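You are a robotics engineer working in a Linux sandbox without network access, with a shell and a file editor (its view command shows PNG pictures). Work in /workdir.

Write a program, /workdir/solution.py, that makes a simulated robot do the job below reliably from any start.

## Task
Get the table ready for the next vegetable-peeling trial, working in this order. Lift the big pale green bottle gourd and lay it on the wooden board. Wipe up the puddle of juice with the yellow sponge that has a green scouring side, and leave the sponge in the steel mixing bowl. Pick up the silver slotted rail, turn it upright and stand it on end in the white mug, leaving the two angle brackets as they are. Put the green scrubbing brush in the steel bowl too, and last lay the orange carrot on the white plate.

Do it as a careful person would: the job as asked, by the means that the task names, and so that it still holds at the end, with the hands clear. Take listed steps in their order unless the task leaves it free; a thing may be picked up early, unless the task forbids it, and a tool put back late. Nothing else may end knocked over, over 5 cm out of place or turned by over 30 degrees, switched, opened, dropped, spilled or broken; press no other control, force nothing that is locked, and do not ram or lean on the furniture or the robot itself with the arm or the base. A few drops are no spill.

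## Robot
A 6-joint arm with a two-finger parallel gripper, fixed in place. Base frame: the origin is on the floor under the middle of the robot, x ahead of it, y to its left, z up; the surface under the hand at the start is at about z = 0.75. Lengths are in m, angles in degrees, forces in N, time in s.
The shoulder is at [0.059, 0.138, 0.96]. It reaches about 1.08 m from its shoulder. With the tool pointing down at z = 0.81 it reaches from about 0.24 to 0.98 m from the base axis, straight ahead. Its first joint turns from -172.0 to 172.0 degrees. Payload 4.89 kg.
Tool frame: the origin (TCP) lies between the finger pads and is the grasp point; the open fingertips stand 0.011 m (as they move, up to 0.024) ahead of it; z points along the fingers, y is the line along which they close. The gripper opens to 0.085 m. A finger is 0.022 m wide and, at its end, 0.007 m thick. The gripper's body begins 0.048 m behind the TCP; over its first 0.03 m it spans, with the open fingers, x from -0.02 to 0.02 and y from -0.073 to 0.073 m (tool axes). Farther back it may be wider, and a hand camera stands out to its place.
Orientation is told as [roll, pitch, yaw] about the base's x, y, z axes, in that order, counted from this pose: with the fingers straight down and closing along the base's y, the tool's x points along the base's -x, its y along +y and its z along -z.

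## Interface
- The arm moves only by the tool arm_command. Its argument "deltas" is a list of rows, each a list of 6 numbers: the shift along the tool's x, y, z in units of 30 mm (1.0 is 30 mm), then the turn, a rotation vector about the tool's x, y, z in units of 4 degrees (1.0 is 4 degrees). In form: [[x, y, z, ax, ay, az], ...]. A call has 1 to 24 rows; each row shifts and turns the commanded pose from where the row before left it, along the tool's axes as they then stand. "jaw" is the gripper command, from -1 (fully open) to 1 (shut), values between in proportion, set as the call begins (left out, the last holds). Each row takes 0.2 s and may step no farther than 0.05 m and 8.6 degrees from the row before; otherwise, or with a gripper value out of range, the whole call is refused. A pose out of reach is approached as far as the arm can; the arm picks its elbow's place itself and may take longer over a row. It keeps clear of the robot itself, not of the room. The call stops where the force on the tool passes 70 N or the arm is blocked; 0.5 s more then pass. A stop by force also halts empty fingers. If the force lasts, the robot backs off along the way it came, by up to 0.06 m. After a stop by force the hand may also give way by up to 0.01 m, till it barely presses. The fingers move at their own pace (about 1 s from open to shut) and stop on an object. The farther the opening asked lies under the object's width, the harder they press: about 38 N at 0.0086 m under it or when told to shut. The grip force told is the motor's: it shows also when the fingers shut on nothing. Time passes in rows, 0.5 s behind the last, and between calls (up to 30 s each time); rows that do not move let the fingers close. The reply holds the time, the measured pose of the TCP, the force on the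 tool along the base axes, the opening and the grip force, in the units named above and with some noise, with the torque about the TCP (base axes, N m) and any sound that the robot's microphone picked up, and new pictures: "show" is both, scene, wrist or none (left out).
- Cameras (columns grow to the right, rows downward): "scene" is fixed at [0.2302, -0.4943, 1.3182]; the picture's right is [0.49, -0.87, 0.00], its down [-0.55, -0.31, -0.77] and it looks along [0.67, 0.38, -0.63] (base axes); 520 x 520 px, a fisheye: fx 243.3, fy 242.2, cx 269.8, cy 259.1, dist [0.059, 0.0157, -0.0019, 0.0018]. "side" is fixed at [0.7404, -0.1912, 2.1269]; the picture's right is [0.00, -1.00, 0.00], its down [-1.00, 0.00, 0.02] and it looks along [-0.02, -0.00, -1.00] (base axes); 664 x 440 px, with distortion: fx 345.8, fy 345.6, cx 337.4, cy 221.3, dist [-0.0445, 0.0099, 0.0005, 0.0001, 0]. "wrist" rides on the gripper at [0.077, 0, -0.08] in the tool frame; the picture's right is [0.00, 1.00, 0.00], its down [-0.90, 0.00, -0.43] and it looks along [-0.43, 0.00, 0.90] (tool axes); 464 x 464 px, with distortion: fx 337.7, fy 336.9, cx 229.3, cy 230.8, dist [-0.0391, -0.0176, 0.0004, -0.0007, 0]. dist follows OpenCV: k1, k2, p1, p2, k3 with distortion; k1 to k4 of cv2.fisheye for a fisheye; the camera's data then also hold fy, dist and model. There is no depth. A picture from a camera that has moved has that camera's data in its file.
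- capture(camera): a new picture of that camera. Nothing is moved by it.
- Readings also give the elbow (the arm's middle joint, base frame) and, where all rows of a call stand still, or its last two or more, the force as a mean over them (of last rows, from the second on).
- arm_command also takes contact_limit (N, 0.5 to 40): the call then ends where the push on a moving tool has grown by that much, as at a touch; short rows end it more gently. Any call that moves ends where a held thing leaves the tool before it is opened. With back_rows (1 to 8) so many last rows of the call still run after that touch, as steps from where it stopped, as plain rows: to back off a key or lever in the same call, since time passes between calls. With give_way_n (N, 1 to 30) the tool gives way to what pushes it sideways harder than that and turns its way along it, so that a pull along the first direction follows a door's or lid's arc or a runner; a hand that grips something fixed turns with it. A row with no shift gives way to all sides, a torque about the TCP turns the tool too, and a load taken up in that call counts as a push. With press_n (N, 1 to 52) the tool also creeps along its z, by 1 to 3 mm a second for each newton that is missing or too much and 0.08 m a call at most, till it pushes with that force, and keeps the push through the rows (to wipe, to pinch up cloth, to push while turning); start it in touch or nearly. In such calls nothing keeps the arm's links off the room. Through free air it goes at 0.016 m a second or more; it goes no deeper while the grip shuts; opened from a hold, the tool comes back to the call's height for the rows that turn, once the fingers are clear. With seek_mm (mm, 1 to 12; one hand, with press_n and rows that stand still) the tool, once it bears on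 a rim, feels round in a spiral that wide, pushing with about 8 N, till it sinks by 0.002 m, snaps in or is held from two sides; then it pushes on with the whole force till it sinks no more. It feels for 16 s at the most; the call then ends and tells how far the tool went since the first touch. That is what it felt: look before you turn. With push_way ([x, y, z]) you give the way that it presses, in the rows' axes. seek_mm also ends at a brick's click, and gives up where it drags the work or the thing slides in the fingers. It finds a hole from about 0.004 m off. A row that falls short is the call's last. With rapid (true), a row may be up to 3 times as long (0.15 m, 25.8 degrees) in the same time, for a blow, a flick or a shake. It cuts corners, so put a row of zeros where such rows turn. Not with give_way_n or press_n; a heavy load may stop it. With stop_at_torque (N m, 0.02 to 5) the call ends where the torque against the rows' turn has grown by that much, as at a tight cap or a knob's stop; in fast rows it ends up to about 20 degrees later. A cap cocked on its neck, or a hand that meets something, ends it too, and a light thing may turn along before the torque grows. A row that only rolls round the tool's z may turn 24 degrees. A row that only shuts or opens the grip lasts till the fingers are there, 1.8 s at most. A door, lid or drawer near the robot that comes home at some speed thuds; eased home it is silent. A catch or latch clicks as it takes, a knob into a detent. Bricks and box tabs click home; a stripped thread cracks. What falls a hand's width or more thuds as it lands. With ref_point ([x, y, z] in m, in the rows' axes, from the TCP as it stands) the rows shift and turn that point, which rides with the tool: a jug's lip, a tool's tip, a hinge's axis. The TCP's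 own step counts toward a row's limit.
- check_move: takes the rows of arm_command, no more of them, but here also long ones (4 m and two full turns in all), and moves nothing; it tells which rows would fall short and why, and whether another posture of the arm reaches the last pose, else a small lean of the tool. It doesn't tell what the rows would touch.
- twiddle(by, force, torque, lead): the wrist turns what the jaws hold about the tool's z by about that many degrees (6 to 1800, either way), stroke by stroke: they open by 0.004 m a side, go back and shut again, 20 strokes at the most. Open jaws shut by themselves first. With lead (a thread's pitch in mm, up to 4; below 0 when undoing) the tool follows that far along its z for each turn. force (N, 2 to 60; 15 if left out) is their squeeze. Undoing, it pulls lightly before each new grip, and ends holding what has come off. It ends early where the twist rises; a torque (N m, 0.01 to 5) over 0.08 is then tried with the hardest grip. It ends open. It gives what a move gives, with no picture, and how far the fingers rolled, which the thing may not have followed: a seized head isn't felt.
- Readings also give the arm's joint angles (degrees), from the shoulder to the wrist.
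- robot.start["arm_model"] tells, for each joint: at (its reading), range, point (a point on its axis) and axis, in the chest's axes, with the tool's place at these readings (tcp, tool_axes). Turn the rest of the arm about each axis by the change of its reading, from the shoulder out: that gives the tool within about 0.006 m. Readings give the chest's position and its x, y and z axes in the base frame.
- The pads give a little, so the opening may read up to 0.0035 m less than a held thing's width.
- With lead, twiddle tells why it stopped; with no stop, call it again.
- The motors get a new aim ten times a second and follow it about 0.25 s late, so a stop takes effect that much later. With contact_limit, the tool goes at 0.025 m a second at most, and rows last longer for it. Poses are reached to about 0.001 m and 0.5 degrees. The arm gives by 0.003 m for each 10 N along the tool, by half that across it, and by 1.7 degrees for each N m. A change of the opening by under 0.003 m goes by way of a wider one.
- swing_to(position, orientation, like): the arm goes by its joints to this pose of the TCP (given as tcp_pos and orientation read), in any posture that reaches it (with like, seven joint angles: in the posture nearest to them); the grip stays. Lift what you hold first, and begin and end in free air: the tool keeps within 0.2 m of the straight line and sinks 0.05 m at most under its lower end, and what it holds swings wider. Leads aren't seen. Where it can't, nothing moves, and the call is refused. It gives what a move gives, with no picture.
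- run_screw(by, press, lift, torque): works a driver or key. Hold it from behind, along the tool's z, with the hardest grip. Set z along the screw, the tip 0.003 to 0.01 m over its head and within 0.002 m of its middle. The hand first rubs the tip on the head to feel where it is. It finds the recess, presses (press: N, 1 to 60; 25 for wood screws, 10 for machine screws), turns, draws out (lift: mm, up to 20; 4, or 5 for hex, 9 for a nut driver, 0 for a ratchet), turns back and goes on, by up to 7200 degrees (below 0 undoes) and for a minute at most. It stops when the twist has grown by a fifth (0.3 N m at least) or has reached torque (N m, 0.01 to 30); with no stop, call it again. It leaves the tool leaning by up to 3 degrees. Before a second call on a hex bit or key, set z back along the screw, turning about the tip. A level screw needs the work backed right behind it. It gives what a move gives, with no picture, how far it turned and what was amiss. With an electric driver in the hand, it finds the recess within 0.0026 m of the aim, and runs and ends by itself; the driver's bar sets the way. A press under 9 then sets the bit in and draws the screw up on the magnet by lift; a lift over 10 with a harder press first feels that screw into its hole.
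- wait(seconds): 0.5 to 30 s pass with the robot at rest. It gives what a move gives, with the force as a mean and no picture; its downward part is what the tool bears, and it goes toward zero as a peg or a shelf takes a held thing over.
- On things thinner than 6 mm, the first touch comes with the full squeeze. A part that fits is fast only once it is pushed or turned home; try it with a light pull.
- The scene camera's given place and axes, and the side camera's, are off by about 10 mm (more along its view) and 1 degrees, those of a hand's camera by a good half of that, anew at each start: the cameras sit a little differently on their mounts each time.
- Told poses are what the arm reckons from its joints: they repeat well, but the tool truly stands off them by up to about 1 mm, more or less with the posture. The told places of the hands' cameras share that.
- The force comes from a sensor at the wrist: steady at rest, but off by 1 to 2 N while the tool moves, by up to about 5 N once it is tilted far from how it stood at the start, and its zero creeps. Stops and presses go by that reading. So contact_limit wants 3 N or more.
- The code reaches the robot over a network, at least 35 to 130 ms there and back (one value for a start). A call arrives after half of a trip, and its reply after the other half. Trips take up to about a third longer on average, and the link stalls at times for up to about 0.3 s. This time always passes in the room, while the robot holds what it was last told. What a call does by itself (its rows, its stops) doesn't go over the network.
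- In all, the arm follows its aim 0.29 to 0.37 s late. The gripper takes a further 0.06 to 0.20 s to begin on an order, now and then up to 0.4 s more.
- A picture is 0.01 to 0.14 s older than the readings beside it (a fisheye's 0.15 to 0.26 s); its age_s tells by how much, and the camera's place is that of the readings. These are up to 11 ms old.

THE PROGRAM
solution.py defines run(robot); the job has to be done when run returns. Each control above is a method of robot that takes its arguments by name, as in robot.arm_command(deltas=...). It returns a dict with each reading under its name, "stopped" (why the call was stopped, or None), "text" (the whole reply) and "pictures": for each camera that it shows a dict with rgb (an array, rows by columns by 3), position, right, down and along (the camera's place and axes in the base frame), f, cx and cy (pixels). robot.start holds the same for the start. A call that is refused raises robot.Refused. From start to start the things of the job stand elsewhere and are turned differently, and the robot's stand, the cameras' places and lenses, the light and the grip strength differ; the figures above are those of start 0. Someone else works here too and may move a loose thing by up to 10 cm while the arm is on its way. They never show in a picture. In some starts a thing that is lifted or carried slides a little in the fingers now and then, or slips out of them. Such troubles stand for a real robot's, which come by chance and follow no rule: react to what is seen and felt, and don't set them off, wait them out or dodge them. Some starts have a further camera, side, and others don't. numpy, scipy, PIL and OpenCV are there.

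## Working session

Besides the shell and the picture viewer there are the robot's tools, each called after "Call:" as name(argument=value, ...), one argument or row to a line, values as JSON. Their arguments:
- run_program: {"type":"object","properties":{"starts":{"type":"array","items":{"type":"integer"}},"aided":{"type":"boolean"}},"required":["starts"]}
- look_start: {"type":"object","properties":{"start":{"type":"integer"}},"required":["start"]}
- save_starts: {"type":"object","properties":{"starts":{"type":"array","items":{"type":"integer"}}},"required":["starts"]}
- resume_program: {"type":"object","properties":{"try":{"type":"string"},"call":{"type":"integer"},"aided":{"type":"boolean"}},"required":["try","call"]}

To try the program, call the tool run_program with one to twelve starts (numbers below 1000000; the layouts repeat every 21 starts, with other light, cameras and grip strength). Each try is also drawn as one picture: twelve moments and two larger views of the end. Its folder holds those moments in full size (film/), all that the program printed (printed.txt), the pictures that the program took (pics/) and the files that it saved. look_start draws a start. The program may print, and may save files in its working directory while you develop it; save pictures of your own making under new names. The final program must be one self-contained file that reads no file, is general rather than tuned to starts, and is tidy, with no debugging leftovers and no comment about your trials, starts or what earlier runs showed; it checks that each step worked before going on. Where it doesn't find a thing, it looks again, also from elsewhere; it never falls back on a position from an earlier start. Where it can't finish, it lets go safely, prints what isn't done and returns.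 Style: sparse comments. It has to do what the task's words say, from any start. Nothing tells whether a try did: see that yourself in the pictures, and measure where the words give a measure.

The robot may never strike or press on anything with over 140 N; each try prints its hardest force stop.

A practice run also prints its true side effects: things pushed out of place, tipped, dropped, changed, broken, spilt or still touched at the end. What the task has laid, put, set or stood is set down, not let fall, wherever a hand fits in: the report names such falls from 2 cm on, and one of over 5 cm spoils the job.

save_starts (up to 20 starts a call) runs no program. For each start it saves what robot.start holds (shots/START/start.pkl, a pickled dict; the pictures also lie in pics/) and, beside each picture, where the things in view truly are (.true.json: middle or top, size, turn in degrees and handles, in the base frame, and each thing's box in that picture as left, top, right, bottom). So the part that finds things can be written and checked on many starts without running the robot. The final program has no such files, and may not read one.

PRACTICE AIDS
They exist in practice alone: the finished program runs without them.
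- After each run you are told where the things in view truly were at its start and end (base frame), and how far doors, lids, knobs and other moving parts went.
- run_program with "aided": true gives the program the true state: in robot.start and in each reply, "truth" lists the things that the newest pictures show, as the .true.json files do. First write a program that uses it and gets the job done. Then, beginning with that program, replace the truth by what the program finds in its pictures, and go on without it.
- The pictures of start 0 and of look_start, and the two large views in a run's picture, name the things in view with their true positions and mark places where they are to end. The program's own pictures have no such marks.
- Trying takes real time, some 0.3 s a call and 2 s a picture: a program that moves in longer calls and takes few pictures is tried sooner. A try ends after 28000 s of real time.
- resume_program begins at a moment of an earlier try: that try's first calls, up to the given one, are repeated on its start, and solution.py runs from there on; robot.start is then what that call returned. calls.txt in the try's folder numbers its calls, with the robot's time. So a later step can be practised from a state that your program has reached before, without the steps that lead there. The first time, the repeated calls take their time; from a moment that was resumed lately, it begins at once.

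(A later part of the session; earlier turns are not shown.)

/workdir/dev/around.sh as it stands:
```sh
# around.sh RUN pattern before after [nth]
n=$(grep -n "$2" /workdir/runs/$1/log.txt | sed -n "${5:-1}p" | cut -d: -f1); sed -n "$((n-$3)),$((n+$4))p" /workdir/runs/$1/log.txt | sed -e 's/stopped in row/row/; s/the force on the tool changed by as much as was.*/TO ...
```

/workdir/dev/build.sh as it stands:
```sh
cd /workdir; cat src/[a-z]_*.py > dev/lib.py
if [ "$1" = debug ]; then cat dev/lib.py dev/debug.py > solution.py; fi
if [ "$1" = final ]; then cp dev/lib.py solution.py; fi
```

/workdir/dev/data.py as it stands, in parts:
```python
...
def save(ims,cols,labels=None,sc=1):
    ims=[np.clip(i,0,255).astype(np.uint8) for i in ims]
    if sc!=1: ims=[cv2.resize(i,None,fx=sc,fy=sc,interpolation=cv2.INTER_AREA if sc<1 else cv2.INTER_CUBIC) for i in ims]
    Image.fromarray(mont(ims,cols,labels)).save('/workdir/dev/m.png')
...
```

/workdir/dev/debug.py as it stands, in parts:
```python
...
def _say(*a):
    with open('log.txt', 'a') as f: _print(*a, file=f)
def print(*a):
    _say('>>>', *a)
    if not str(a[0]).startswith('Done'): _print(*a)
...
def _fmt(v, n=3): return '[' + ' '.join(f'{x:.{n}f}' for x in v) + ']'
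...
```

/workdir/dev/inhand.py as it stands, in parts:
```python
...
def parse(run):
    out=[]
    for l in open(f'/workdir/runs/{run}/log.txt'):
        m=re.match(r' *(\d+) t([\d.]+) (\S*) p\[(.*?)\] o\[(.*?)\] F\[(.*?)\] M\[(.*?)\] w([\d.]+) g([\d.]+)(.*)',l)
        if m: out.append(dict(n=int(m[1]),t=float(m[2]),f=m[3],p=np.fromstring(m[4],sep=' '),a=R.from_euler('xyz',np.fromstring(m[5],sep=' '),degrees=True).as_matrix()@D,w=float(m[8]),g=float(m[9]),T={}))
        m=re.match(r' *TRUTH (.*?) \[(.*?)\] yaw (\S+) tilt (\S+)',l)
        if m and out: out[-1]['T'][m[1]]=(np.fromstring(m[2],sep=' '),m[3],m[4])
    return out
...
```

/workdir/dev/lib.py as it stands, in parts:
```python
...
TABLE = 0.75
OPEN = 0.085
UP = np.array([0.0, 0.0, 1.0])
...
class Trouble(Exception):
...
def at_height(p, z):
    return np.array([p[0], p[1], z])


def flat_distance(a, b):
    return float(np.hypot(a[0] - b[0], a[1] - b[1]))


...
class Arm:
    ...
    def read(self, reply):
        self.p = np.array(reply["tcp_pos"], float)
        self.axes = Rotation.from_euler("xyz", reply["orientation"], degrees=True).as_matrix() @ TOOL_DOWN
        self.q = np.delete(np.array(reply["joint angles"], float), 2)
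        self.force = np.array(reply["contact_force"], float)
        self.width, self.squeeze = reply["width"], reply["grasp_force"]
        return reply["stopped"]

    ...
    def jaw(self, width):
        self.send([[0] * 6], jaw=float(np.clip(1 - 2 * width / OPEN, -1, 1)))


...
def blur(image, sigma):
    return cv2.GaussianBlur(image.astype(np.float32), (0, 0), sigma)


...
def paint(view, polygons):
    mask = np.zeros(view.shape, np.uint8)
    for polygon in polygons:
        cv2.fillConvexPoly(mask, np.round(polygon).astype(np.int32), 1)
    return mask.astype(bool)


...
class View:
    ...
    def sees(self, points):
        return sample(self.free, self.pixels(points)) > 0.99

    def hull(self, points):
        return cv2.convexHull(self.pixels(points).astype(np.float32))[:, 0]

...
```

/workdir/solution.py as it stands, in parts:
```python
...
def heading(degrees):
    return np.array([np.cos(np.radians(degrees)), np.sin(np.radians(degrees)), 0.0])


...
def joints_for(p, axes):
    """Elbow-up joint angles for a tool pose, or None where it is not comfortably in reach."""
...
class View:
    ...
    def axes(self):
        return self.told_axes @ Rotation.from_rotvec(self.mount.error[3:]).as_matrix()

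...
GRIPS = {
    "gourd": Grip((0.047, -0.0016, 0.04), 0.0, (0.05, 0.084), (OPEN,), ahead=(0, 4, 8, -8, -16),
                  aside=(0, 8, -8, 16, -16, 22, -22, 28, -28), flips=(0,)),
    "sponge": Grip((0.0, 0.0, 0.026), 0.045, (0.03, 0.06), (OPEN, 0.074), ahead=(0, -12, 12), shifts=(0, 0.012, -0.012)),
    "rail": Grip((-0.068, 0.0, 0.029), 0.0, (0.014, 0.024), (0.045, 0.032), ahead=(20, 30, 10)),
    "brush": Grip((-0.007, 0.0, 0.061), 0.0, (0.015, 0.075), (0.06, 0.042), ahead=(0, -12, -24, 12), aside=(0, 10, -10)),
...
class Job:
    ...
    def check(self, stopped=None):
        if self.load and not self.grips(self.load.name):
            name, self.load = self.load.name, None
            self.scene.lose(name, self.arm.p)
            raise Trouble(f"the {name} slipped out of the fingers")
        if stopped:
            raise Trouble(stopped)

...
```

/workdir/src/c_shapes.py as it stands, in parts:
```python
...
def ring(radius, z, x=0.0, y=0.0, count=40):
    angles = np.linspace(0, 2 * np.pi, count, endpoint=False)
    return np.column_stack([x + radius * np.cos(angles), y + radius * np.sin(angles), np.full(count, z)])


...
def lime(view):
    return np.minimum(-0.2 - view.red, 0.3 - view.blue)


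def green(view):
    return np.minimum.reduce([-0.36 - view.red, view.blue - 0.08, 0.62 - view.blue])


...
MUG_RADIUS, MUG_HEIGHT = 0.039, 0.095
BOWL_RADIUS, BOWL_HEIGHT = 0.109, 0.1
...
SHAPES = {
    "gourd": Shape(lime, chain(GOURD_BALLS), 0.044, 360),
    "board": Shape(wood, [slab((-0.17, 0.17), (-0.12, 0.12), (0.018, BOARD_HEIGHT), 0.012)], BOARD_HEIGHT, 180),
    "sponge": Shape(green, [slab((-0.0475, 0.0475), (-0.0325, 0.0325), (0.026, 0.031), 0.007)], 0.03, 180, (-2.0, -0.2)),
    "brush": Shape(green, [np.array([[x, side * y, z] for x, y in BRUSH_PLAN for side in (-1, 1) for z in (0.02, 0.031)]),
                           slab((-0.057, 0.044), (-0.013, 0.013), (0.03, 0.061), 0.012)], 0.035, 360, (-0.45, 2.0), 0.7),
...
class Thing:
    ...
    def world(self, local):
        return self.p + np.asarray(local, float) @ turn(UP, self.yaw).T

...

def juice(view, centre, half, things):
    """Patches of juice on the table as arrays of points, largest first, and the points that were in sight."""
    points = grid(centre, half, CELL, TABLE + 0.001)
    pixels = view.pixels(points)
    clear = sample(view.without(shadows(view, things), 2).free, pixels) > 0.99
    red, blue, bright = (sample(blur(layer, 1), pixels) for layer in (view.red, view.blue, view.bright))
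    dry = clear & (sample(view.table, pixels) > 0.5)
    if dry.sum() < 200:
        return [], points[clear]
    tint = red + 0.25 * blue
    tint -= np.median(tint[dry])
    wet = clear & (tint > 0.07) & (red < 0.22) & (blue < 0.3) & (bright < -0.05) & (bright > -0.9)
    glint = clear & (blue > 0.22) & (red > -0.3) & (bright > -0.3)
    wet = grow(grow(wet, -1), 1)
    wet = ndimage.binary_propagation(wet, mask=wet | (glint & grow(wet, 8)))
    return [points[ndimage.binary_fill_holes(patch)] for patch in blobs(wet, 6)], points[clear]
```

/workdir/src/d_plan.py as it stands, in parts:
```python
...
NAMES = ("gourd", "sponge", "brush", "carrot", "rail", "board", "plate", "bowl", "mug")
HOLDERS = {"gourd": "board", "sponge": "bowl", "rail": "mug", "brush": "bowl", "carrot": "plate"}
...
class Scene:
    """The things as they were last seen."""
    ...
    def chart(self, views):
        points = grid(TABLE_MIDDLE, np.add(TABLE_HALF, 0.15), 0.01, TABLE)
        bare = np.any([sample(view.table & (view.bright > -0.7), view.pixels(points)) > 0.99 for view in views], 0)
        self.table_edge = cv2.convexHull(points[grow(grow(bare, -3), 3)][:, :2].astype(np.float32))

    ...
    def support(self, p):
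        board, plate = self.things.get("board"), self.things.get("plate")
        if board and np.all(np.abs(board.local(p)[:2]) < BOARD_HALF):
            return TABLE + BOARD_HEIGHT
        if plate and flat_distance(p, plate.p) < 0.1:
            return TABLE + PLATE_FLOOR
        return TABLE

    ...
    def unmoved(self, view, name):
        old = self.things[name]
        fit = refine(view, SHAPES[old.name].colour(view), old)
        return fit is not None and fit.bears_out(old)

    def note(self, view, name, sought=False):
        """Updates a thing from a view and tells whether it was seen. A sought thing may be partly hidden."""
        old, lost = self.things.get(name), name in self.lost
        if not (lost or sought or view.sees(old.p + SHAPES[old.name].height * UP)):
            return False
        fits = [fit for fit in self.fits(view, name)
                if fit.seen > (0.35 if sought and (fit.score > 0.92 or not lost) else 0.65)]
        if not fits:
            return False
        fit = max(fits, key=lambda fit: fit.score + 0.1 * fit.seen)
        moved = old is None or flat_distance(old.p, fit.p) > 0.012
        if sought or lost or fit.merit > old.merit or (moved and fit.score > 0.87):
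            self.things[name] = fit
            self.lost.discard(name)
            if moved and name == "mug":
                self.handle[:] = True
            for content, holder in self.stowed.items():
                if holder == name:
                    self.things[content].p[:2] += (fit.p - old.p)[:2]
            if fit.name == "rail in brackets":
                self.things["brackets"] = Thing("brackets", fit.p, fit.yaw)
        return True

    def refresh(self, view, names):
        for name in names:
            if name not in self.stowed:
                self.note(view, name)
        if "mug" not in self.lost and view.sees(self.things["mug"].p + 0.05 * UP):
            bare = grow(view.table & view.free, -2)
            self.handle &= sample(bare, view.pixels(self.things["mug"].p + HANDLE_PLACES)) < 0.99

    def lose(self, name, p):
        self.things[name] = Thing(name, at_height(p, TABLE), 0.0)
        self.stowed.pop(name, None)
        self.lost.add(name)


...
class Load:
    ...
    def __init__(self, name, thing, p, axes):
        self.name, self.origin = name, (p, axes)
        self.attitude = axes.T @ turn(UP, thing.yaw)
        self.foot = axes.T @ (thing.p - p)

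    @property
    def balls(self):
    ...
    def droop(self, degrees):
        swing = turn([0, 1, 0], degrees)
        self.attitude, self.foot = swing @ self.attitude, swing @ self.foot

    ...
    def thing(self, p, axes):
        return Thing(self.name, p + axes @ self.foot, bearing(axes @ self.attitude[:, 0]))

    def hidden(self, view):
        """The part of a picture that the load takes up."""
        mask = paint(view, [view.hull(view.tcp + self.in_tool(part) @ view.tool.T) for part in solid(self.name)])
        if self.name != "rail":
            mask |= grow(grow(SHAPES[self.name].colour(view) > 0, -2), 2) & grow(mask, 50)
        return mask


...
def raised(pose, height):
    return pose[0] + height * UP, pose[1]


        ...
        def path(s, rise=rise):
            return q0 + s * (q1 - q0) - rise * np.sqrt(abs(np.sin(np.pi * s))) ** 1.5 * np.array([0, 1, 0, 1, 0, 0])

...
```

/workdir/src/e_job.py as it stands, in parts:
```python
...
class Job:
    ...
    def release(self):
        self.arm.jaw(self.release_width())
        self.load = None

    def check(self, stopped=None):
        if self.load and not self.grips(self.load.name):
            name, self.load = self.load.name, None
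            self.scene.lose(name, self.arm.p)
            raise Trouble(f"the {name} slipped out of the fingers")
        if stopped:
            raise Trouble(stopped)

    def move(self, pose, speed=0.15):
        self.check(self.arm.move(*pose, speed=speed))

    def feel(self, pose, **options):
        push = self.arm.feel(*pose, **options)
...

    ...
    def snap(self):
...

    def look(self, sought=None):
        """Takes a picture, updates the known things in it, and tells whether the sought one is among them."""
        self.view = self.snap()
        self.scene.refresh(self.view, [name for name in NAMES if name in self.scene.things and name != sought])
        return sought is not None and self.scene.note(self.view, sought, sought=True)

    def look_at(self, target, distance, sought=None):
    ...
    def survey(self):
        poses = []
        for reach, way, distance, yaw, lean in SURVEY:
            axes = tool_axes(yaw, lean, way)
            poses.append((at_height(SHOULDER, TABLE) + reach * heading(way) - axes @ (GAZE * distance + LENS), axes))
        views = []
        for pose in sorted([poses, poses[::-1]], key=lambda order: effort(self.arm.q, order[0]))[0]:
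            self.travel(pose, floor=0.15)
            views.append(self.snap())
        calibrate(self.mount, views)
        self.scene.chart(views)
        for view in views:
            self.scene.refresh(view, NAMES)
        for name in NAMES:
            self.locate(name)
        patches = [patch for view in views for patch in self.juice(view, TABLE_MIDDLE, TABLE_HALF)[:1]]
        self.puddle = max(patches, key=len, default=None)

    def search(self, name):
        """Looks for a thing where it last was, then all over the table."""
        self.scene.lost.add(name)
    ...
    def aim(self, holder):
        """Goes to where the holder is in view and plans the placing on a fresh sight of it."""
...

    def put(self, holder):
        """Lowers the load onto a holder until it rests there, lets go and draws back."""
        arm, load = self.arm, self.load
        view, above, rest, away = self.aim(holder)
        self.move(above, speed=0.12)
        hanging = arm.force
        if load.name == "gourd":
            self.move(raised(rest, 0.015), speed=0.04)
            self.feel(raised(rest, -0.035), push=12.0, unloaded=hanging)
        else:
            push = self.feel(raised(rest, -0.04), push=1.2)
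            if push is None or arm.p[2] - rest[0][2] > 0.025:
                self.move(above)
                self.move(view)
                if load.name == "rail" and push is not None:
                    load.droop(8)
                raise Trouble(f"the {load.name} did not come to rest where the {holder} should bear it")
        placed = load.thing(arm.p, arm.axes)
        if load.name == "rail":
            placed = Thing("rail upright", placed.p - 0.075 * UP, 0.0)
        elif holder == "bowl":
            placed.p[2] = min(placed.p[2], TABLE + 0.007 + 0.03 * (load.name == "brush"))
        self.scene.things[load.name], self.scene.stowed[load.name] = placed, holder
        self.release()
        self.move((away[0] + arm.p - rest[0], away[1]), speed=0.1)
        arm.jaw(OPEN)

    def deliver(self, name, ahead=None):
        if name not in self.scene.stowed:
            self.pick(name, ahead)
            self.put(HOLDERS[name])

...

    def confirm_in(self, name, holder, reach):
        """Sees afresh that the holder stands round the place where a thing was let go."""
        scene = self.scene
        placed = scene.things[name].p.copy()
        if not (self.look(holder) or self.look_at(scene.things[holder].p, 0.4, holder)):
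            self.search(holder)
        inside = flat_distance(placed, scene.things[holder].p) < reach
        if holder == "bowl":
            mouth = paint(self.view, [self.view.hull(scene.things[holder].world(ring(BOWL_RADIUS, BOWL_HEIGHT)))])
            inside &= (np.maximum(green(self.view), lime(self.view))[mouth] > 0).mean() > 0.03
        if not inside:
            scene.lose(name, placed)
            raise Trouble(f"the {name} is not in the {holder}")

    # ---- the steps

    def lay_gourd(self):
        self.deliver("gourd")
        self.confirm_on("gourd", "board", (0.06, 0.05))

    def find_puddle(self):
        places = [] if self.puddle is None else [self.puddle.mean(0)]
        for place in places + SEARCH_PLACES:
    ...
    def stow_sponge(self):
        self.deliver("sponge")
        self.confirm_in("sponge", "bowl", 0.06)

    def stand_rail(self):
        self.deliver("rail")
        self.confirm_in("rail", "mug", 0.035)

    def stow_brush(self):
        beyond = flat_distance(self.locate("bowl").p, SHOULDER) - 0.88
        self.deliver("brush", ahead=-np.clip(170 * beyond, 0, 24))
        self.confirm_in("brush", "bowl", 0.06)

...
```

```bash
cd /workdir; cp -r src /workdir/dev/src_015; python3 - <<'EOF'
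import re
def sub(path, old, new):
    s=open(path).read(); assert s.count(old)==1, (path, old, s.count(old)); open(path,'w').write(s.replace(old,new))
sub('src/c_shapes.py','''def juice(view, centre, half, things):''','''def filled(view, holder):
    """Whether the mouth of the bowl shows green, or that of the mug the edges of a rail."""
    if holder.name == "bowl":
        mouth = paint(view, [view.hull(holder.world(ring(BOWL_RADIUS, BOWL_HEIGHT)))])
        return (np.maximum(green(view), lime(view))[mouth] > 0).mean() > 0.03
    mouth = paint(view, [view.hull(holder.world(ring(MUG_RADIUS - 0.011, MUG_HEIGHT)))])
    span = 0.003 * view.focus[0] / np.linalg.norm(holder.p + MUG_HEIGHT * UP - view.place)
    edges = np.abs(blur(view.bright, 1) - blur(view.bright, span)) > 0.08
    return (edges & view.free)[mouth].mean() > 0.12


def juice(view, centre, half, things):''')
sub('src/d_plan.py','''    def note(self, view, name, sought=False):
        """Updates a thing from a view and tells whether it was seen. A sought thing may be partly hidden."""
        old, lost = self.things.get(name), name in self.lost
        if not (lost or sought or view.sees(old.p + SHAPES[old.name].height * UP)):
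            return False
''','''    def adopt(self, name, fit):
        old, self.things[name] = self.things.get(name), fit
        self.lost.discard(name)
        if name == "mug" and old and flat_distance(old.p, fit.p) > 0.012:
            self.handle[:] = True
        for content, holder in self.stowed.items():
            if holder == name:
                self.things[content].p[:2] += (fit.p - old.p)[:2]
        if fit.name == "rail in brackets":
            self.things["brackets"] = Thing("brackets", fit.p, fit.yaw)

    def find(self, views, name):
        fits = [fit for view in views for fit in self.fits(view, name) if fit.seen > 0.65]
        if fits:
            self.adopt(name, max(fits, key=lambda fit: fit.merit))

    def note(self, view, name, sought=False):
        """Updates a thing from a view and tells whether it was seen. A sought thing may be partly hidden."""
        old, lost = self.things.get(name), name in self.lost
        if not (lost or sought):
            if np.linalg.norm(old.p - view.place) > 0.75 or not view.sees(old.p + SHAPES[old.name].height * UP):
                return False
''')
sub('src/d_plan.py','''        moved = old is None or flat_distance(old.p, fit.p) > 0.012
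        if sought or lost or fit.merit > old.merit or (moved and fit.score > 0.87):
            self.things[name] = fit
            self.lost.discard(name)
            if moved and name == "mug":
                self.handle[:] = True
            for content, holder in self.stowed.items():
                if holder == name:
                    self.things[content].p[:2] += (fit.p - old.p)[:2]
            if fit.name == "rail in brackets":
                self.things["brackets"] = Thing("brackets", fit.p, fit.yaw)
        return True
''','''        if sought or lost or fit.merit > old.merit or (flat_distance(old.p, fit.p) > 0.012 and fit.score > 0.87):
            self.adopt(name, fit)
        return True
''')
sub('src/d_plan.py','''    def lose(self, name, p):''','''    def stow(self, thing):
        name, holder = thing.name, HOLDERS[thing.name]
        level = TABLE + 0.007 + 0.03 * (name == "brush") if holder in ("bowl", "mug") else self.support(thing.p)
        self.things[name] = Thing("rail upright" if name == "rail" else name, at_height(thing.p, level), thing.yaw)
        self.stowed[name] = holder

    def lose(self, name, p):''')
sub('src/e_job.py','''            name, self.load = self.load.name, None
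            self.scene.lose(name, self.arm.p)
            raise Trouble(f"the {name} slipped out of the fingers")
''','''            thing, self.load = self.load.thing(self.arm.p, self.arm.axes), None
            holder = self.scene.things[HOLDERS[thing.name]]
            if flat_distance(thing.p, holder.p) < 0.8 * SHAPES[holder.name].reach:
                self.scene.stow(thing)
            else:
                self.scene.lose(thing.name, thing.p)
            raise Trouble(f"the {thing.name} slipped out of the fingers")
''')
sub('src/e_job.py','''        for view in views:
            self.scene.refresh(view, NAMES)
        for name in NAMES:
''','''        for name in NAMES:
            self.scene.find(views, name)
        for view in views:
            self.scene.trim_handle(view)
        for name in NAMES:
''')
sub('src/d_plan.py','''    def refresh(self, view, names):
        for name in names:
            if name not in self.stowed:
                self.note(view, name)
        if "mug" not in self.lost''','''    def trim_handle(self, view):
        """Rules out the places round the mug where bare table shows instead of a handle."""
        if "mug" not in self.lost''')
sub('src/e_job.py','''        self.scene.refresh(self.view, [name for name in NAMES if name in self.scene.things and name != sought])
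        return sought is not None and self.scene.note(self.view, sought, sought=True)
''','''        for name in NAMES:
            if name in self.scene.things and name not in self.scene.stowed and name != sought:
                self.scene.note(self.view, name)
        found = sought is not None and self.scene.note(self.view, sought, sought=True)
        self.scene.trim_handle(self.view)
        return found
''')
s=open('src/e_job.py').read()
a=s.index('    def put(self, holder):'); b=s.index('    def deliver(self')
s=s[:a]+'''    def lower(self, holder, above, rest):
        """Lowers the load until it is borne, and tells whether that is at the height to be expected."""
        arm, load = self.arm, self.load
        if holder != "bowl":
            self.move(above, speed=0.12)
        elif self.feel(above, push=4.0) is not None:
            return False
        if load.name == "gourd":
            hanging = arm.force
            self.move(raised(rest, 0.015), speed=0.04)
            self.feel(raised(rest, -0.035), push=12.0, unloaded=hanging)
            return True
        borne = self.feel(raised(rest, -0.04), push=1.2) is not None
        if borne and arm.p[2] - rest[0][2] < 0.025:
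            return True
        self.move(above)
        if borne and load.name == "rail":
            load.droop(8)
        return False

    def put(self, holder):
        arm, load = self.arm, self.load
        view, above, rest, away = self.aim(holder)
        if not self.lower(holder, above, rest):
            self.move(view)
            raise Trouble(f"the {load.name} did not come to rest where the {holder} should bear it")
        self.scene.stow(load.thing(arm.p, arm.axes))
        self.release()
        self.move((away[0] + arm.p - rest[0], away[1]), speed=0.1)
        arm.jaw(OPEN)

'''+s[b:]
a=s.index('    def confirm_in(self'); b=s.index('    # ---- the steps')
s=s[:a]+'''    def confirm_in(self, name, holder, reach):
        """Sees afresh that the holder stands round the place where a thing was let go, and is not empty."""
        scene = self.scene
        placed = scene.things[name].p.copy()
        if not (self.look(holder) and filled(self.view, scene.things[holder])):
            if not self.look_at(scene.things[holder].p, 0.4, holder):
                self.search(holder)
        if flat_distance(placed, scene.things[holder].p) > reach or not filled(self.view, scene.things[holder]):
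            scene.lose(name, placed)
            raise Trouble(f"the {name} is not in the {holder}")

'''+s[b:]
s=s.replace('self.confirm_in("sponge", "bowl", 0.06)','self.confirm_in("sponge", "bowl")').replace('self.confirm_in("rail", "mug", 0.035)','self.confirm_in("rail", "mug")').replace('self.confirm_in("brush", "bowl", 0.06)','self.confirm_in("brush", "bowl")')
s=s.replace('def confirm_in(self, name, holder, reach):','def confirm_in(self, name, holder):').replace('''        if flat_distance(placed, scene.things[holder].p) > reach or not filled(self.view, scene.things[holder]):
''','''        vessel = scene.things[holder]
        if flat_distance(placed, vessel.p) > 0.9 * SHAPES[holder].reach or not filled(self.view, vessel):
''')
open('src/e_job.py','w').write(s)
EOF
cat >> dev/debug.py <<'EOF'
_find = Scene.find
def _find2(self, views, name):
    _find(self, views, name); t = self.things.get(name)
    _say(f"      found {t.name} {_fmt(t.p, 4)} yaw {t.yaw:.1f} score {t.score:.2f} seen {t.seen:.2f} br {t.bright:.2f}" if t else f"      NOT FOUND {name}")
Scene.find = _find2
EOF
sh dev/build.sh; cd dev; cat > t21.py <<'EOF'
# survey on saved runs: best and runner-up (elsewhere) merits
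from replay import *
import re,time
from multiprocessing import Pool
TN={'gourd':'bottle gourd','sponge':'sponge','brush':'vegetable brush','carrot':'carrot','rail':'slotted rail','board':'board','plate':'dinner plate','bowl':'steel mixing bowl','mug':'mug'}
def one(d):
    run=os.path.basename(d); L=open(d+'/log.txt').read().split('\n')
    T={}
    for l in L:
        m=re.match(r'\s+TRUTH (.*) \[(.*)\]',l)
        if m and m.group(1) not in T: T[m.group(1)]=np.array(m.group(2).split(),float)
    ns,get=load(run); views=[get(n)[0] for n in ns[:10]]
    sc=Scene(); sc.chart(views); t0=time.process_time(); out=[]
    for name in NAMES:
        fits=[f for v in views for f in sc.fits(v,name) if f.seen>0.65]
        if not fits: out.append(f'{name}:NONE'); continue
        b=max(fits,key=lambda f:f.merit); sc.adopt(name,b)
        e=flat_distance(b.p,T[TN[name]])*1000 if TN[name] in T else -1
        o=[f for f in fits if flat_distance(f.p,b.p)>0.05]
        if e>6 or o or b.merit<1.05: out.append(f"{name}:{e:.0f}mm m{b.merit:.2f}"+(f"/{max(f.merit for f in o):.2f}" if o else ''))
    return f"{run} {time.process_time()-t0:.1f}s "+' '.join(out)
if __name__=='__main__':
    with Pool(4) as p:
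        for r in p.map(one,sorted(sum([glob.glob(f'/workdir/runs/{a}_start*') for a in sys.argv[1:]],[]))): print(r)
EOF
nproc; python3 t21.py 014 015
```

```text
2
014_start10 6.2s mug:21mm m1.25
014_start13 6.9s mug:20mm m1.25
014_start19 7.1s mug:19mm m1.25
014_start20 6.3s mug:17mm m1.29
014_start8 6.6s mug:17mm m1.30
014_start9 7.1s bowl:2mm m1.28/0.90 mug:19mm m1.23
015_start21 6.5s mug:16mm m1.29
015_start22 6.7s mug:19mm m1.25
015_start23 6.7s mug:20mm m1.25
015_start24 6.3s mug:18mm m1.24
015_start25 6.6s mug:18mm m1.24
015_start26 6.2s carrot:12mm m1.13 mug:18mm m1.26
015_start27 6.7s mug:17mm m1.28
015_start28 6.8s bowl:2mm m1.33/0.87 mug:19mm m1.24
015_start29 6.6s mug:18mm m1.30
015_start30 6.6s mug:20mm m1.20
015_start31 6.1s mug:22mm m1.26
015_start35 6.1s mug:18mm m1.27
```

```bash
cd /workdir; cat > dev/moves.py <<'EOF'
_pending = {"gourd", "sponge", "rail", "brush", "carrot"}
_aim = Job.aim
_lower = Job.lower
def _mode(self): return int(np.asarray(self.robot.start["pictures"]["wrist"]["rgb"]).sum()) % 3
def _aim2(self, holder):
    plan = _aim(self, holder)
    if _mode(self) and self.load.name in _pending:
        _pending.discard(self.load.name)
        rng = np.random.default_rng(int(abs(self.arm.p[0]) * 1e5))
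        for _ in range(50):
            d = rng.uniform(0.04, 0.1) * heading(rng.uniform(0, 360))
            if all(joints_for(p + d, a) is not None for p, a in plan[1:]): break
        _say(f"      FAKE MOVE {holder} {_fmt(d)}")
        self.scene.things[holder].p += d
        plan = (plan[0],) + tuple((p + d, a) for p, a in plan[1:])
    return plan
Job.aim = _aim2
def _lower2(self, holder, above, rest):
    if not _mode(self) and self.load.name in _pending:
        _pending.discard(self.load.name)
        self.move(above)
        _say(f"      FORCED DROP {self.load.name}")
        self.arm.jaw(OPEN); self.arm.jaw(GRIPS[self.load.name].shut)
        self.check()
    return _lower(self, holder, above, rest)
Job.lower = _lower2
EOF
sh dev/build.sh debug; cat dev/moves.py >> solution.py; python3 -c "
import ast;ast.parse(open('solution.py').read())"
```

```text
(no output)
```

Call:
run_program(
  starts=[32,33,34,36,37,38],
  aided=true,
)

```text
start 32: the program ran to its end; ended at 202 s after 111 calls; force stops 0; side effects: none; picture: runs/016_start32/film.png
truly, at the start (base frame, m): bottle gourd middle [0.918, 0.052, 0.794], turned -29.0 degrees; board top [0.55, 0.2, 0.772], turned -90.0 degrees; sponge middle [0.615, -0.243, 0.766]; steel mixing bowl middle [0.97, -0.466, 0.8], turned 36.0 degrees; slotted rail middle [0.819, -0.228, 0.76], turned -90.0 degrees; mug middle [0.708, -0.376, 0.797], turned 121.0 degrees; vegetable brush middle [0.571, -0.065, 0.782], turned -87.0 degrees; carrot middle [0.901, 0.544, 0.766], turned 156.0 degrees; dinner plate middle [0.481, -0.492, 0.762], turned -101.0 degrees
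truly, at the end (base frame, m): bottle gourd middle [0.506, 0.247, 0.816], turned -89.0 degrees; board top [0.55, 0.2, 0.772], turned -90.0 degrees; sponge middle [0.909, -0.505, 0.791]; steel mixing bowl middle [0.947, -0.49, 0.8], turned 27.0 degrees; slotted rail middle [0.707, -0.469, 0.825], turned 139.0 degrees; mug middle [0.708, -0.376, 0.797], turned 121.0 degrees; vegetable brush middle [0.571, -0.065, 0.782], turned -87.0 degrees; carrot middle [0.901, 0.544, 0.766], turned 156.0 degrees; dinner plate middle [0.481, -0.492, 0.762], turned -101.0 degrees; courgette middle [0.55, -0.845, 0.776], turned -2.0 degrees; aubergine middle [0.56, -0.925, 0.794], turned 3.0 degrees; produce tray middle [0.56, -0.885, 0.759], turned 1.0 degrees
Trouble: the rail is not in the mug.
Trouble: there is no room to grip the rail.
Trouble: there is no room to grip the rail.
Trouble: there is no room to grip the rail.
Trouble: there is no room to grip the rail.
Not done: rail upright in the mug, brush in the bowl, carrot on the plate.

start 33: the program ran to its end; ended at 333 s after 172 calls; force stops 0; side effects: none; picture: runs/016_start33/film.png
truly, at the start (base frame, m): bottle gourd middle [0.818, 0.101, 0.794], turned -29.0 degrees; board top [0.45, 0.25, 0.772], turned -90.0 degrees; sponge middle [0.681, -0.07, 0.766]; steel mixing bowl middle [0.844, -0.451, 0.8], turned 1.0 degrees; slotted rail middle [0.719, -0.178, 0.76], turned -90.0 degrees; mug middle [0.65, -0.368, 0.797], turned -90.0 degrees; vegetable brush middle [0.455, -0.078, 0.782], turned -153.0 degrees; carrot middle [0.745, 0.525, 0.766], turned 92.0 degrees; dinner plate middle [0.47, -0.344, 0.762], turned -7.0 degrees
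truly, at the end (base frame, m): bottle gourd middle [0.449, 0.249, 0.816], turned -90.0 degrees; board top [0.45, 0.25, 0.772], turned -90.0 degrees; sponge middle [0.823, -0.462, 0.775]; steel mixing bowl middle [0.83, -0.46, 0.8], turned -1.0 degrees; slotted rail middle [0.626, -0.376, 0.822], turned -40.0 degrees; mug middle [0.666, -0.348, 0.797], turned -92.0 degrees; vegetable brush middle [0.871, -0.447, 0.819], turned -75.0 degrees; carrot middle [0.46, -0.38, 0.771], turned 63.0 degrees; dinner plate middle [0.47, -0.344, 0.762], turned -7.0 degrees
Trouble: the gourd does not lie well on the board.
Trouble: the rail did not come to rest where the mug should bear it.
Trouble: the rail did not come to rest where the mug should bear it.
Trouble: the rail did not come to rest where the mug should bear it.

start 34: the program ran to its end; ended at 233 s after 132 calls; force stops 0; side effects: none; picture: runs/016_start34/film.png
truly, at the start (base frame, m): bottle gourd middle [0.918, 0.151, 0.794], turned -29.0 degrees; board top [0.55, 0.3, 0.772], turned -90.0 degrees; sponge middle [0.64, -0.015, 0.766]; steel mixing bowl middle [0.996, -0.396, 0.8], turned 122.0 degrees; slotted rail middle [0.819, -0.128, 0.76], turned -90.0 degrees; mug middle [0.73, -0.421, 0.797], turned 110.0 degrees; vegetable brush middle [0.391, 0.058, 0.782], turned 0.0 degrees; carrot middle [0.898, 0.492, 0.766], turned -36.0 degrees; dinner plate middle [0.477, -0.263, 0.762], turned 110.0 degrees; angle bracket middle [0.821, -0.159, 0.77], turned 90.0 degrees; angle bracket middle [0.82, -0.097, 0.77], turned -90.0 degrees
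truly, at the end (base frame, m): bottle gourd middle [0.549, 0.298, 0.816], turned -90.0 degrees; board top [0.55, 0.3, 0.772], turned -90.0 degrees; sponge middle [0.926, -0.411, 0.789]; steel mixing bowl middle [0.959, -0.409, 0.8], turned 114.0 degrees; slotted rail middle [0.825, -0.444, 0.825], turned 137.0 degrees; mug middle [0.73, -0.421, 0.797], turned 110.0 degrees; vegetable brush middle [0.391, 0.058, 0.782], turned 0.0 degrees; carrot middle [0.898, 0.492, 0.766], turned -36.0 degrees; dinner plate middle [0.477, -0.263, 0.762], turned 110.0 degrees; courgette middle [0.55, -0.745, 0.776], turned -2.0 degrees; produce tray middle [0.56, -0.785, 0.759], turned 1.0 degrees; aubergine middle [0.56, -0.825, 0.794], turned 3.0 degrees
Trouble: the gourd does not lie well on the board.
Trouble: the rail is not in the mug.
Trouble: there is no room to grip the rail.
Trouble: there is no room to grip the rail.
Trouble: there is no room to grip the rail.
Trouble: there is no room to grip the rail.
Not done: rail upright in the mug, brush in the bowl, carrot on the plate.

start 36: the program ran to its end; ended at 202 s after 110 calls; force stops 0; side effects: none; picture: runs/016_start36/film.png
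truly, at the start (base frame, m): bottle gourd middle [0.768, 0.051, 0.794], turned -29.0 degrees; board top [0.4, 0.2, 0.772], turned -90.0 degrees; sponge middle [0.54, -0.182, 0.766]; steel mixing bowl middle [0.793, -0.584, 0.8], turned -89.0 degrees; slotted rail middle [0.669, -0.228, 0.76], turned -90.0 degrees; mug middle [0.624, -0.442, 0.797], turned -84.0 degrees; vegetable brush middle [0.422, -0.066, 0.782], turned 122.0 degrees; carrot middle [0.71, 0.262, 0.766], turned -132.0 degrees; dinner plate middle [0.395, -0.55, 0.762], turned 158.0 degrees; wooden board middle [0.4, 0.2, 0.761], turned -90.0 degrees
truly, at the end (base frame, m): bottle gourd middle [0.44, 0.228, 0.816], turned -91.0 degrees; board top [0.4, 0.2, 0.772], turned -90.0 degrees; sponge middle [0.724, -0.525, 0.798]; steel mixing bowl middle [0.765, -0.546, 0.8], turned -84.0 degrees; slotted rail middle [0.559, -0.461, 0.825], turned -46.0 degrees; mug middle [0.624, -0.442, 0.797], turned -84.0 degrees; vegetable brush middle [0.422, -0.066, 0.782], turned 122.0 degrees; carrot middle [0.71, 0.262, 0.766], turned -132.0 degrees; dinner plate middle [0.395, -0.55, 0.762], turned 158.0 degrees; angle bracket middle [0.671, -0.259, 0.77], turned 90.0 degrees; angle bracket middle [0.67, -0.197, 0.77], turned -90.0 degrees
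Trouble: the rail is not in the mug.
Trouble: there is no room to grip the rail.
Trouble: there is no room to grip the rail.
Trouble: there is no room to grip the rail.
Trouble: there is no room to grip the rail.
Not done: rail upright in the mug, brush in the bowl, carrot on the plate.

start 37: the program ran to its end; ended at 337 s after 232 calls; force stops 0; side effects: none; picture: runs/016_start37/film.png
truly, at the start (base frame, m): bottle gourd middle [0.818, 0.102, 0.794], turned -29.0 degrees; board top [0.45, 0.25, 0.772], turned -90.0 degrees; sponge middle [0.549, -0.12, 0.766]; steel mixing bowl middle [0.904, -0.416, 0.8], turned 176.0 degrees; slotted rail middle [0.719, -0.178, 0.76], turned -90.0 degrees; mug middle [0.662, -0.544, 0.797], turned -136.0 degrees; vegetable brush middle [0.315, 0.007, 0.782], turned 153.0 degrees; carrot middle [0.938, 0.46, 0.766], turned 1.0 degrees; dinner plate middle [0.361, -0.261, 0.762], turned -106.0 degrees; wooden board middle [0.45, 0.25, 0.761], turned -90.0 degrees
truly, at the end (base frame, m): bottle gourd middle [0.45, 0.247, 0.816], turned -90.0 degrees; board top [0.45, 0.25, 0.772], turned -90.0 degrees; sponge middle [0.849, -0.401, 0.787]; steel mixing bowl middle [0.883, -0.402, 0.8], turned 179.0 degrees; slotted rail middle [0.631, -0.492, 0.825], turned -51.0 degrees; mug middle [0.662, -0.544, 0.797], turned -136.0 degrees; vegetable brush middle [0.315, 0.007, 0.782], turned 153.0 degrees; carrot middle [0.938, 0.46, 0.766], turned 1.0 degrees; dinner plate middle [0.361, -0.261, 0.762], turned -106.0 degrees; aubergine middle [0.46, -0.875, 0.794], turned 3.0 degrees; courgette middle [0.451, -0.795, 0.776], turned -2.0 degrees; produce tray middle [0.46, -0.835, 0.759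], turned 1.0 degrees; kitchen scale middle [0.4, -1.09, 0.759], turned -88.0 degrees
Trouble: the gourd does not lie well on the board.
Trouble: the rail is not in the mug.
Trouble: the fingers met something on the way to the rail.
Trouble: the rail cannot be made out from above.
Trouble: the fingers met something on the way to the rail.
Trouble: the fingers met something on the way to the rail.
Not done: rail upright in the mug, brush in the bowl, carrot on the plate.

start 38: the program ran to its end; ended at 341 s after 209 calls; force stops 0; side effects: none; picture: runs/016_start38/film.png
truly, at the start (base frame, m): bottle gourd middle [0.918, 0.102, 0.794], turned -29.0 degrees; board top [0.55, 0.25, 0.772], turned -90.0 degrees; sponge middle [0.697, -0.021, 0.766]; steel mixing bowl middle [0.988, -0.429, 0.8], turned 94.0 degrees; slotted rail middle [0.819, -0.178, 0.76], turned -90.0 degrees; mug middle [0.748, -0.358, 0.797], turned 40.0 degrees; vegetable brush middle [0.376, -0.012, 0.782], turned 73.0 degrees; carrot middle [0.73, 0.572, 0.766], turned 155.0 degrees; dinner plate middle [0.472, -0.431, 0.762], turned -66.0 degrees
truly, at the end (base frame, m): bottle gourd middle [0.537, 0.191, 0.816], turned -90.0 degrees; board top [0.55, 0.25, 0.772], turned -90.0 degrees; sponge middle [0.999, -0.35, 0.784]; steel mixing bowl middle [0.994, -0.384, 0.8], turned 101.0 degrees; slotted rail middle [0.769, -0.312, 0.825], turned 141.0 degrees; mug middle [0.748, -0.358, 0.797], turned 40.0 degrees; vegetable brush middle [0.376, -0.012, 0.782], turned 73.0 degrees; carrot middle [0.73, 0.572, 0.766], turned 155.0 degrees; dinner plate middle [0.472, -0.431, 0.762], turned -66.0 degrees; aubergine middle [0.561, -0.875, 0.794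], turned 3.0 degrees; courgette middle [0.551, -0.795, 0.776], turned -2.0 degrees; produce tray middle [0.56, -0.835, 0.759], turned 1.0 degrees; kitchen scale middle [0.5, -1.09, 0.759], turned -88.0 degrees
Trouble: the rail is not in the mug.
Trouble: the fingers met something on the way to the rail.
Trouble: the fingers met something on the way to the rail.
Trouble: the rail does not stay in its place.
Trouble: the fingers met something on the way to the rail.
Not done: rail upright in the mug, brush in the bowl, carrot on the plate.
```

```bash
cd /workdir; for d in runs/01[0156]_start*; do awk -v d=$d '/stand_rail\/deliver\/put/ && /TOUCH|force on the tool changed/ {l=$0} /stand_rail\/deliver\/put\/release/ {match(l,/p\[[^]]*\]/); a=substr(l,RSTART,RLENGTH); match(l,/F\[[^]]*\]/); print d, a, substr(l,RSTART,RLENGTH)}' $d/log.txt; done | awk '{print substr($1,6), $4, $7}' | sort -k2 | column -c 200; sh dev/around.sh 016_start33 "FAKE MOVE mug" 0 60 | grep -v -E "TRUTH (sponge|carrot|aub|cour|prod)"
```

```text
      FAKE MOVE mug [0.009 -0.049 0.000]
106 t204.1 put/lower p[0.6424 -0.4138 1.0143] o[1 70 -129] F[-2.1 1.5 -0.8] w0.0199 g37.8  
      TRUTH slotted rail [0.656 -0.399 0.951] yaw -40.0 tilt 90
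107 t206.4 put/lower p[0.6425 -0.4140 0.9837] o[1 70 -129] F[-1.7 1.8 1.1] w0.0199 g37.3 row 3: TOUCH
      TRUTH slotted rail [0.656 -0.399 0.920] yaw -40.0 tilt 90
108 t208.0 put/lower p[0.6421 -0.4146 1.0137] o[1 70 -129] F[-1.5 1.7 -0.9] w0.0199 g37.6  
      TRUTH slotted rail [0.655 -0.400 0.950] yaw -40.0 tilt 90
109 t210.2 put/move p[0.5234 -0.4959 1.0239] o[-0 48 -130] F[-1.3 1.6 -0.9] w0.0199 g37.9  
      TRUTH slotted rail [0.520 -0.500 0.958] yaw -40.0 tilt 68
>>> Trouble: the rail did not come to rest where the mug should bear it.
110 t211.7 put/aim p[0.5249 -0.5370 1.0247] o[0 40 -133] F[-1.4 1.6 -0.9] w0.0199 g37.6  
      TRUTH slotted rail [0.515 -0.548 0.960] yaw -43.0 tilt 60
111 snap
      sought mug [0.6492 -0.3487 0.7500] yaw 0.0 score 0.93 seen 1.00 br 0.06 shift 47.3
112 t214.9 put/lower p[0.6324 -0.3682 1.0135] o[1 62 -130] F[-1.1 1.3 -1.0] w0.0199 g38.0  
      TRUTH slotted rail [0.639 -0.361 0.948] yaw -41.0 tilt 82
113 t217.2 put/lower p[0.6327 -0.3678 0.9836] o[1 62 -130] F[-1.2 2.4 1.1] w0.0199 g37.7 row 3: TOUCH
      TRUTH slotted rail [0.640 -0.360 0.918] yaw -41.0 tilt 82
114 t218.7 put/lower p[0.6317 -0.3684 1.0139] o[1 62 -130] F[-2.0 1.6 -0.6] w0.0199 g37.3  
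      TRUTH slotted rail [0.639 -0.361 0.948] yaw -40.0 tilt 82
115 t221.1 put/move p[0.5215 -0.4978 1.0239] o[0 40 -130] F[-1.1 1.6 -0.5] w0.0199 g37.1  
      TRUTH slotted rail [0.512 -0.509 0.959] yaw -40.0 tilt 60
>>> Trouble: the rail did not come to rest where the mug should bear it.
116 t222.7 put/aim p[0.5224 -0.4965 1.0236] o[0 32 -130] F[-1.5 1.7 -0.8] w0.0199 g37.3  
      TRUTH slotted rail [0.507 -0.515 0.962] yaw -40.0 tilt 52
117 snap
      sought mug [0.6491 -0.3491 0.7500] yaw 0.0 score 0.95 seen 1.00 br -0.01 shift 0.4
118 t225.7 put/lower p[0.6319 -0.3688 1.0143] o[1 54 -130] F[-2.0 1.3 -0.4] w0.0199 g37.8  
      TRUTH slotted rail [0.633 -0.369 0.948] yaw -40.0 tilt 73
119 t227.9 put/lower p[0.6321 -0.3689 0.9861] o[1 54 -130] F[-1.3 1.9 1.0] w0.0199 g37.6 row 3: TOUCH
      TRUTH slotted rail [0.633 -0.369 0.920] yaw -40.0 tilt 73
120 t228.9 put/lower p[0.6317 -0.3685 1.0136] o[1 54 -130] F[-1.7 1.4 -0.9] w0.0199 g38.1  
      TRUTH slotted rail [0.633 -0.368 0.947] yaw -41.0 tilt 73
121 t231.3 put/move p[0.5212 -0.4981 1.0241] o[-0 32 -131] F[-0.6 1.5 -0.6] w0.0199 g38.1  
      TRUTH slotted rail [0.505 -0.516 0.962] yaw -41.0 tilt 52
>>> Trouble: the rail did not come to rest where the mug should bear it.
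122 t232.9 put/aim p[0.5211 -0.4974 1.0236] o[0 24 -130] F[-1.0 1.2 -0.6] w0.0199 g38.2  
      TRUTH slotted rail [0.500 -0.523 0.966] yaw -40.0 tilt 44
123 snap
      sought mug [0.6494 -0.3493 0.7500] yaw 0.0 score 0.94 seen 0.82 br -0.04 shift 0.3
124 t235.8 put/lower p[0.6322 -0.3683 1.0129] o[0 46 -130] F[-1.3 1.6 -0.5] w0.0199 g38.2  
      TRUTH slotted rail [0.627 -0.375 0.947] yaw -40.0 tilt 65
125 t240.1 put/lower p[0.6319 -0.3690 0.9341] o[0 46 -130] F[-1.9 1.6 -0.4] w0.0199 g37.7 row 5: TOUCH
      TRUTH slotted rail [0.626 -0.376 0.869] yaw -40.0 tilt 65
      TRUTH mug [0.652 -0.364 0.797] yaw -92.0 tilt 0
126 t242.0 put/lower p[0.6318 -0.3687 0.9126] o[0 46 -130] F[-1.9 1.6 -0.9] w0.0199 g37.6 row 3: TOUCH
      TRUTH slotted rail [0.626 -0.376 0.847] yaw -40.0 tilt 65
      TRUTH mug [0.659 -0.355 0.797] yaw -92.0 tilt 0
127 t243.6 put/lower p[0.6320 -0.3687 0.8990] o[0 46 -130] F[-1.6 2.2 -0.5] w0.0199 g37.9 row 2: TOUCH
      TRUTH slotted rail [0.626 -0.376 0.834] yaw -40.0 tilt 65
      TRUTH mug [0.664 -0.350 0.797] yaw -92.0 tilt 0
128 t245.1 put/lower p[0.6318 -0.3693 0.8900] o[0 46 -130] F[-1.5 1.8 -0.8] w0.0199 g37.6 row 2: TOUCH
      TRUTH slotted rail [0.626 -0.377 0.825] yaw -40.0 tilt 65
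129 t246.3 put/lower p[0.6322 -0.3690 0.8873] o[0 46 -130] F[-1.8 1.5 0.8] w0.0199 g38.0 row 2: TOUCH
130 t247.9 put/release p[0.6323 -0.3690 0.8873] o[0 46 -130] F[-1.6 1.6 0.3] w0.0465 g0.0  
131 t250.0 put/move p[0.5897 -0.4175 0.9495] o[0 46 -130] F[-1.0 1.2 0.3] w0.0465 g0.1  
132 t251.6 put/jaw p[0.5898 -0.4176 0.9494] o[0 46 -131] F[-1.5 1.5 0.2] w0.0851 g0.1  
133 snap
      sought mug [0.6658 -0.3292 0.7500] yaw 0.0 score 0.94 seen 0.85 br -0.04 shift 26.0
>>> Done: rail upright in the mug.bash: column: command not found
```

```bash
cd /workdir; for d in runs/01[0156]_start*; do awk -v d=$d '/stand_rail\/deliver\/put\/(move|lower) / && !above {match($0,/p\[[^]]*\]/); split(substr($0,RSTART+2,RLENGTH-3),a," "); above=a[3]} /stand_rail\/deliver\/put\/release/ {match($0,/p\[[^]]*\]/); split(substr($0,RSTART+2,RLENGTH-3),b," "); printf "%s:%.1f\n", substr(d,6), (b[3]-above+0.115)*1000}' $d/log.txt; done | sed 's/_start/s/' | sort -t: -k2 -n | tr '\n' ' '; cd dev; python3 - <<'EOF'
from replay import *
ims=[];lab=[]
for run in ['015_start21','015_start27','015_start30','015_start29','011_start12','015_start24']:
    ns,get=load(run)
    for n in ns:
        v,sc=get(n)
        if v.load and v.load.name=='rail':
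            ims.append(np.clip(v.rgb,0,255).astype(np.uint8)); lab.append(run[9:]+':'+str(n)); break
save(ims,3,lab,0.9)
EOF
```

```text
016s33:-12.0 016s36:-9.6 016s37:-9.2 016s34:-9.0 016s32:-8.8 015s23:-5.7 016s38:-5.4 015s27:-3.0 015s24:-2.8 015s26:-2.7 015s21:-2.2 015s35:-2.2 015s31:-2.0 015s22:-1.4 015s29:-1.4 015s28:-0.3 015s25:0.5 015s30:2.6 
```

View /workdir/dev/m.png

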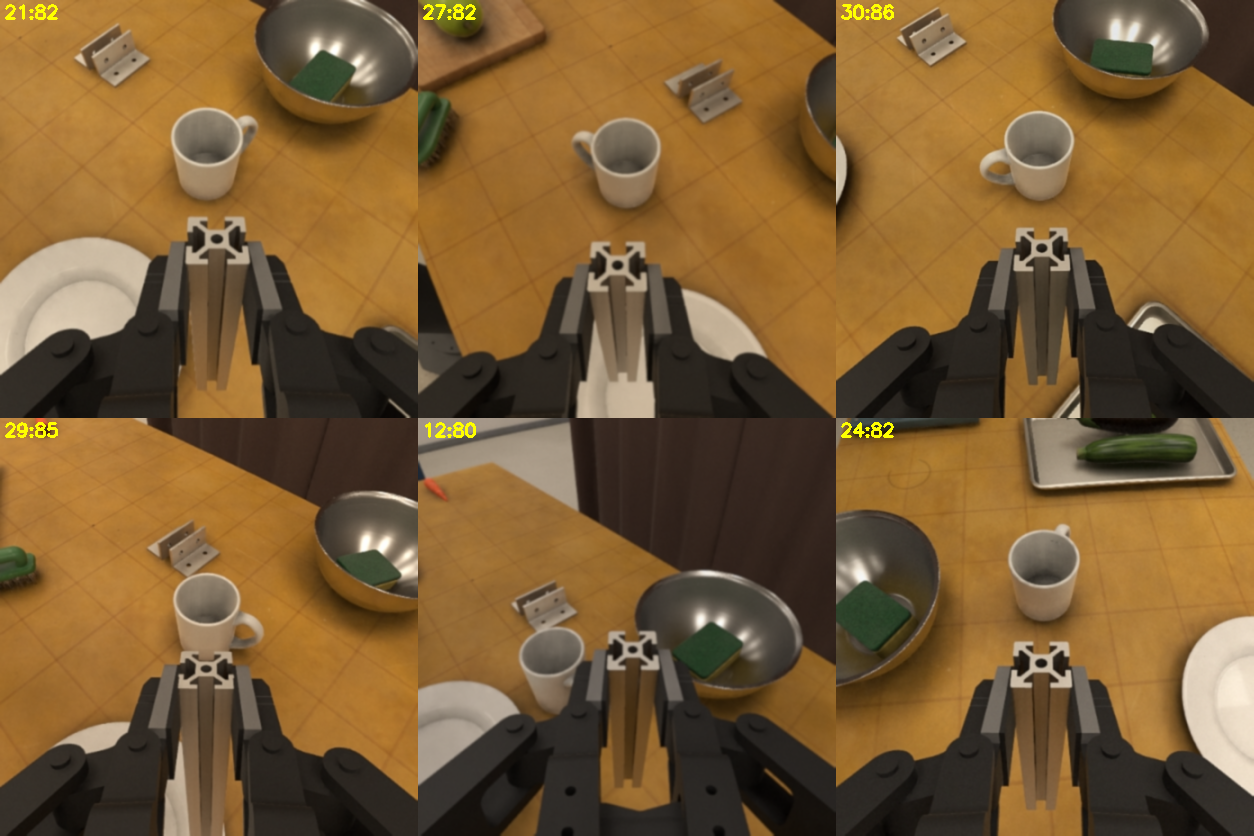

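```bash
cd /workdir; python3 - <<'EOF'
def sub(path, old, new):
    s=open(path).read(); assert s.count(old)==1, (path, old, s.count(old)); open(path,'w').write(s.replace(old,new))
s=open('src/e_job.py').read()
a=s.index('    def lower(self'); b=s.index('        self.scene.stow(load.thing(arm.p, arm.axes))')
s=s[:a]+'''    def lower(self, holder, above, rest):
        """Lowers the load until it is borne; returns how much higher than planned that is."""
        arm = self.arm
        if holder != "bowl":
            self.move(above, speed=0.12)
        elif self.feel(above, push=4.0) is not None:
            return np.inf
        if holder == "board":
            hanging = arm.force
            self.move(raised(rest, 0.015), speed=0.04)
            self.feel(raised(rest, -0.035), push=12.0, unloaded=hanging)
            return 0.0
        borne = self.feel(raised(rest, -0.04), push=1.2) is not None
        return arm.p[2] - rest[0][2] if borne else -np.inf

    def put(self, holder):
        arm, load = self.arm, self.load
        view, above, rest, away = self.aim(holder)
        excess = self.lower(holder, above, rest)
        # A rail that stops low may be on the table beside the mug, which is worth a second look.
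        least = -0.0045 if holder == "mug" and not load.tried else -0.05
        load.tried = True
        if not least < excess < 0.025:
            if arm.p[2] < above[0][2]:
                self.move(above)
            self.move(view)
            if holder == "mug" and excess > 0 and self.scene.unmoved(self.snap(), holder):
                load.droop(8)
            raise Trouble(f"the {load.name} did not come to rest where the {holder} should bear it")
'''+s[b:]
open('src/e_job.py','w').write(s)
sub('src/d_plan.py','''        self.foot = axes.T @ (thing.p - p)
''','''        self.foot = axes.T @ (thing.p - p)
        self.tried = False
''')
EOF
sed -i 's/^def _mode(self).*/def _mode(self): return int(self.scene.things["plate"].p[0] > 0.4)/' dev/moves.py
sed -i 's/^_pending = .*/_pending = {"rail", "brush", "carrot", "sponge"}/; s/if _mode(self) and self.load.name in _pending:/if _mode(self) and self.load.name in _pending and self.load.name != "sponge":/' dev/moves.py
sh dev/build.sh debug; cat dev/moves.py >> solution.py
```

```text
(no output)
```

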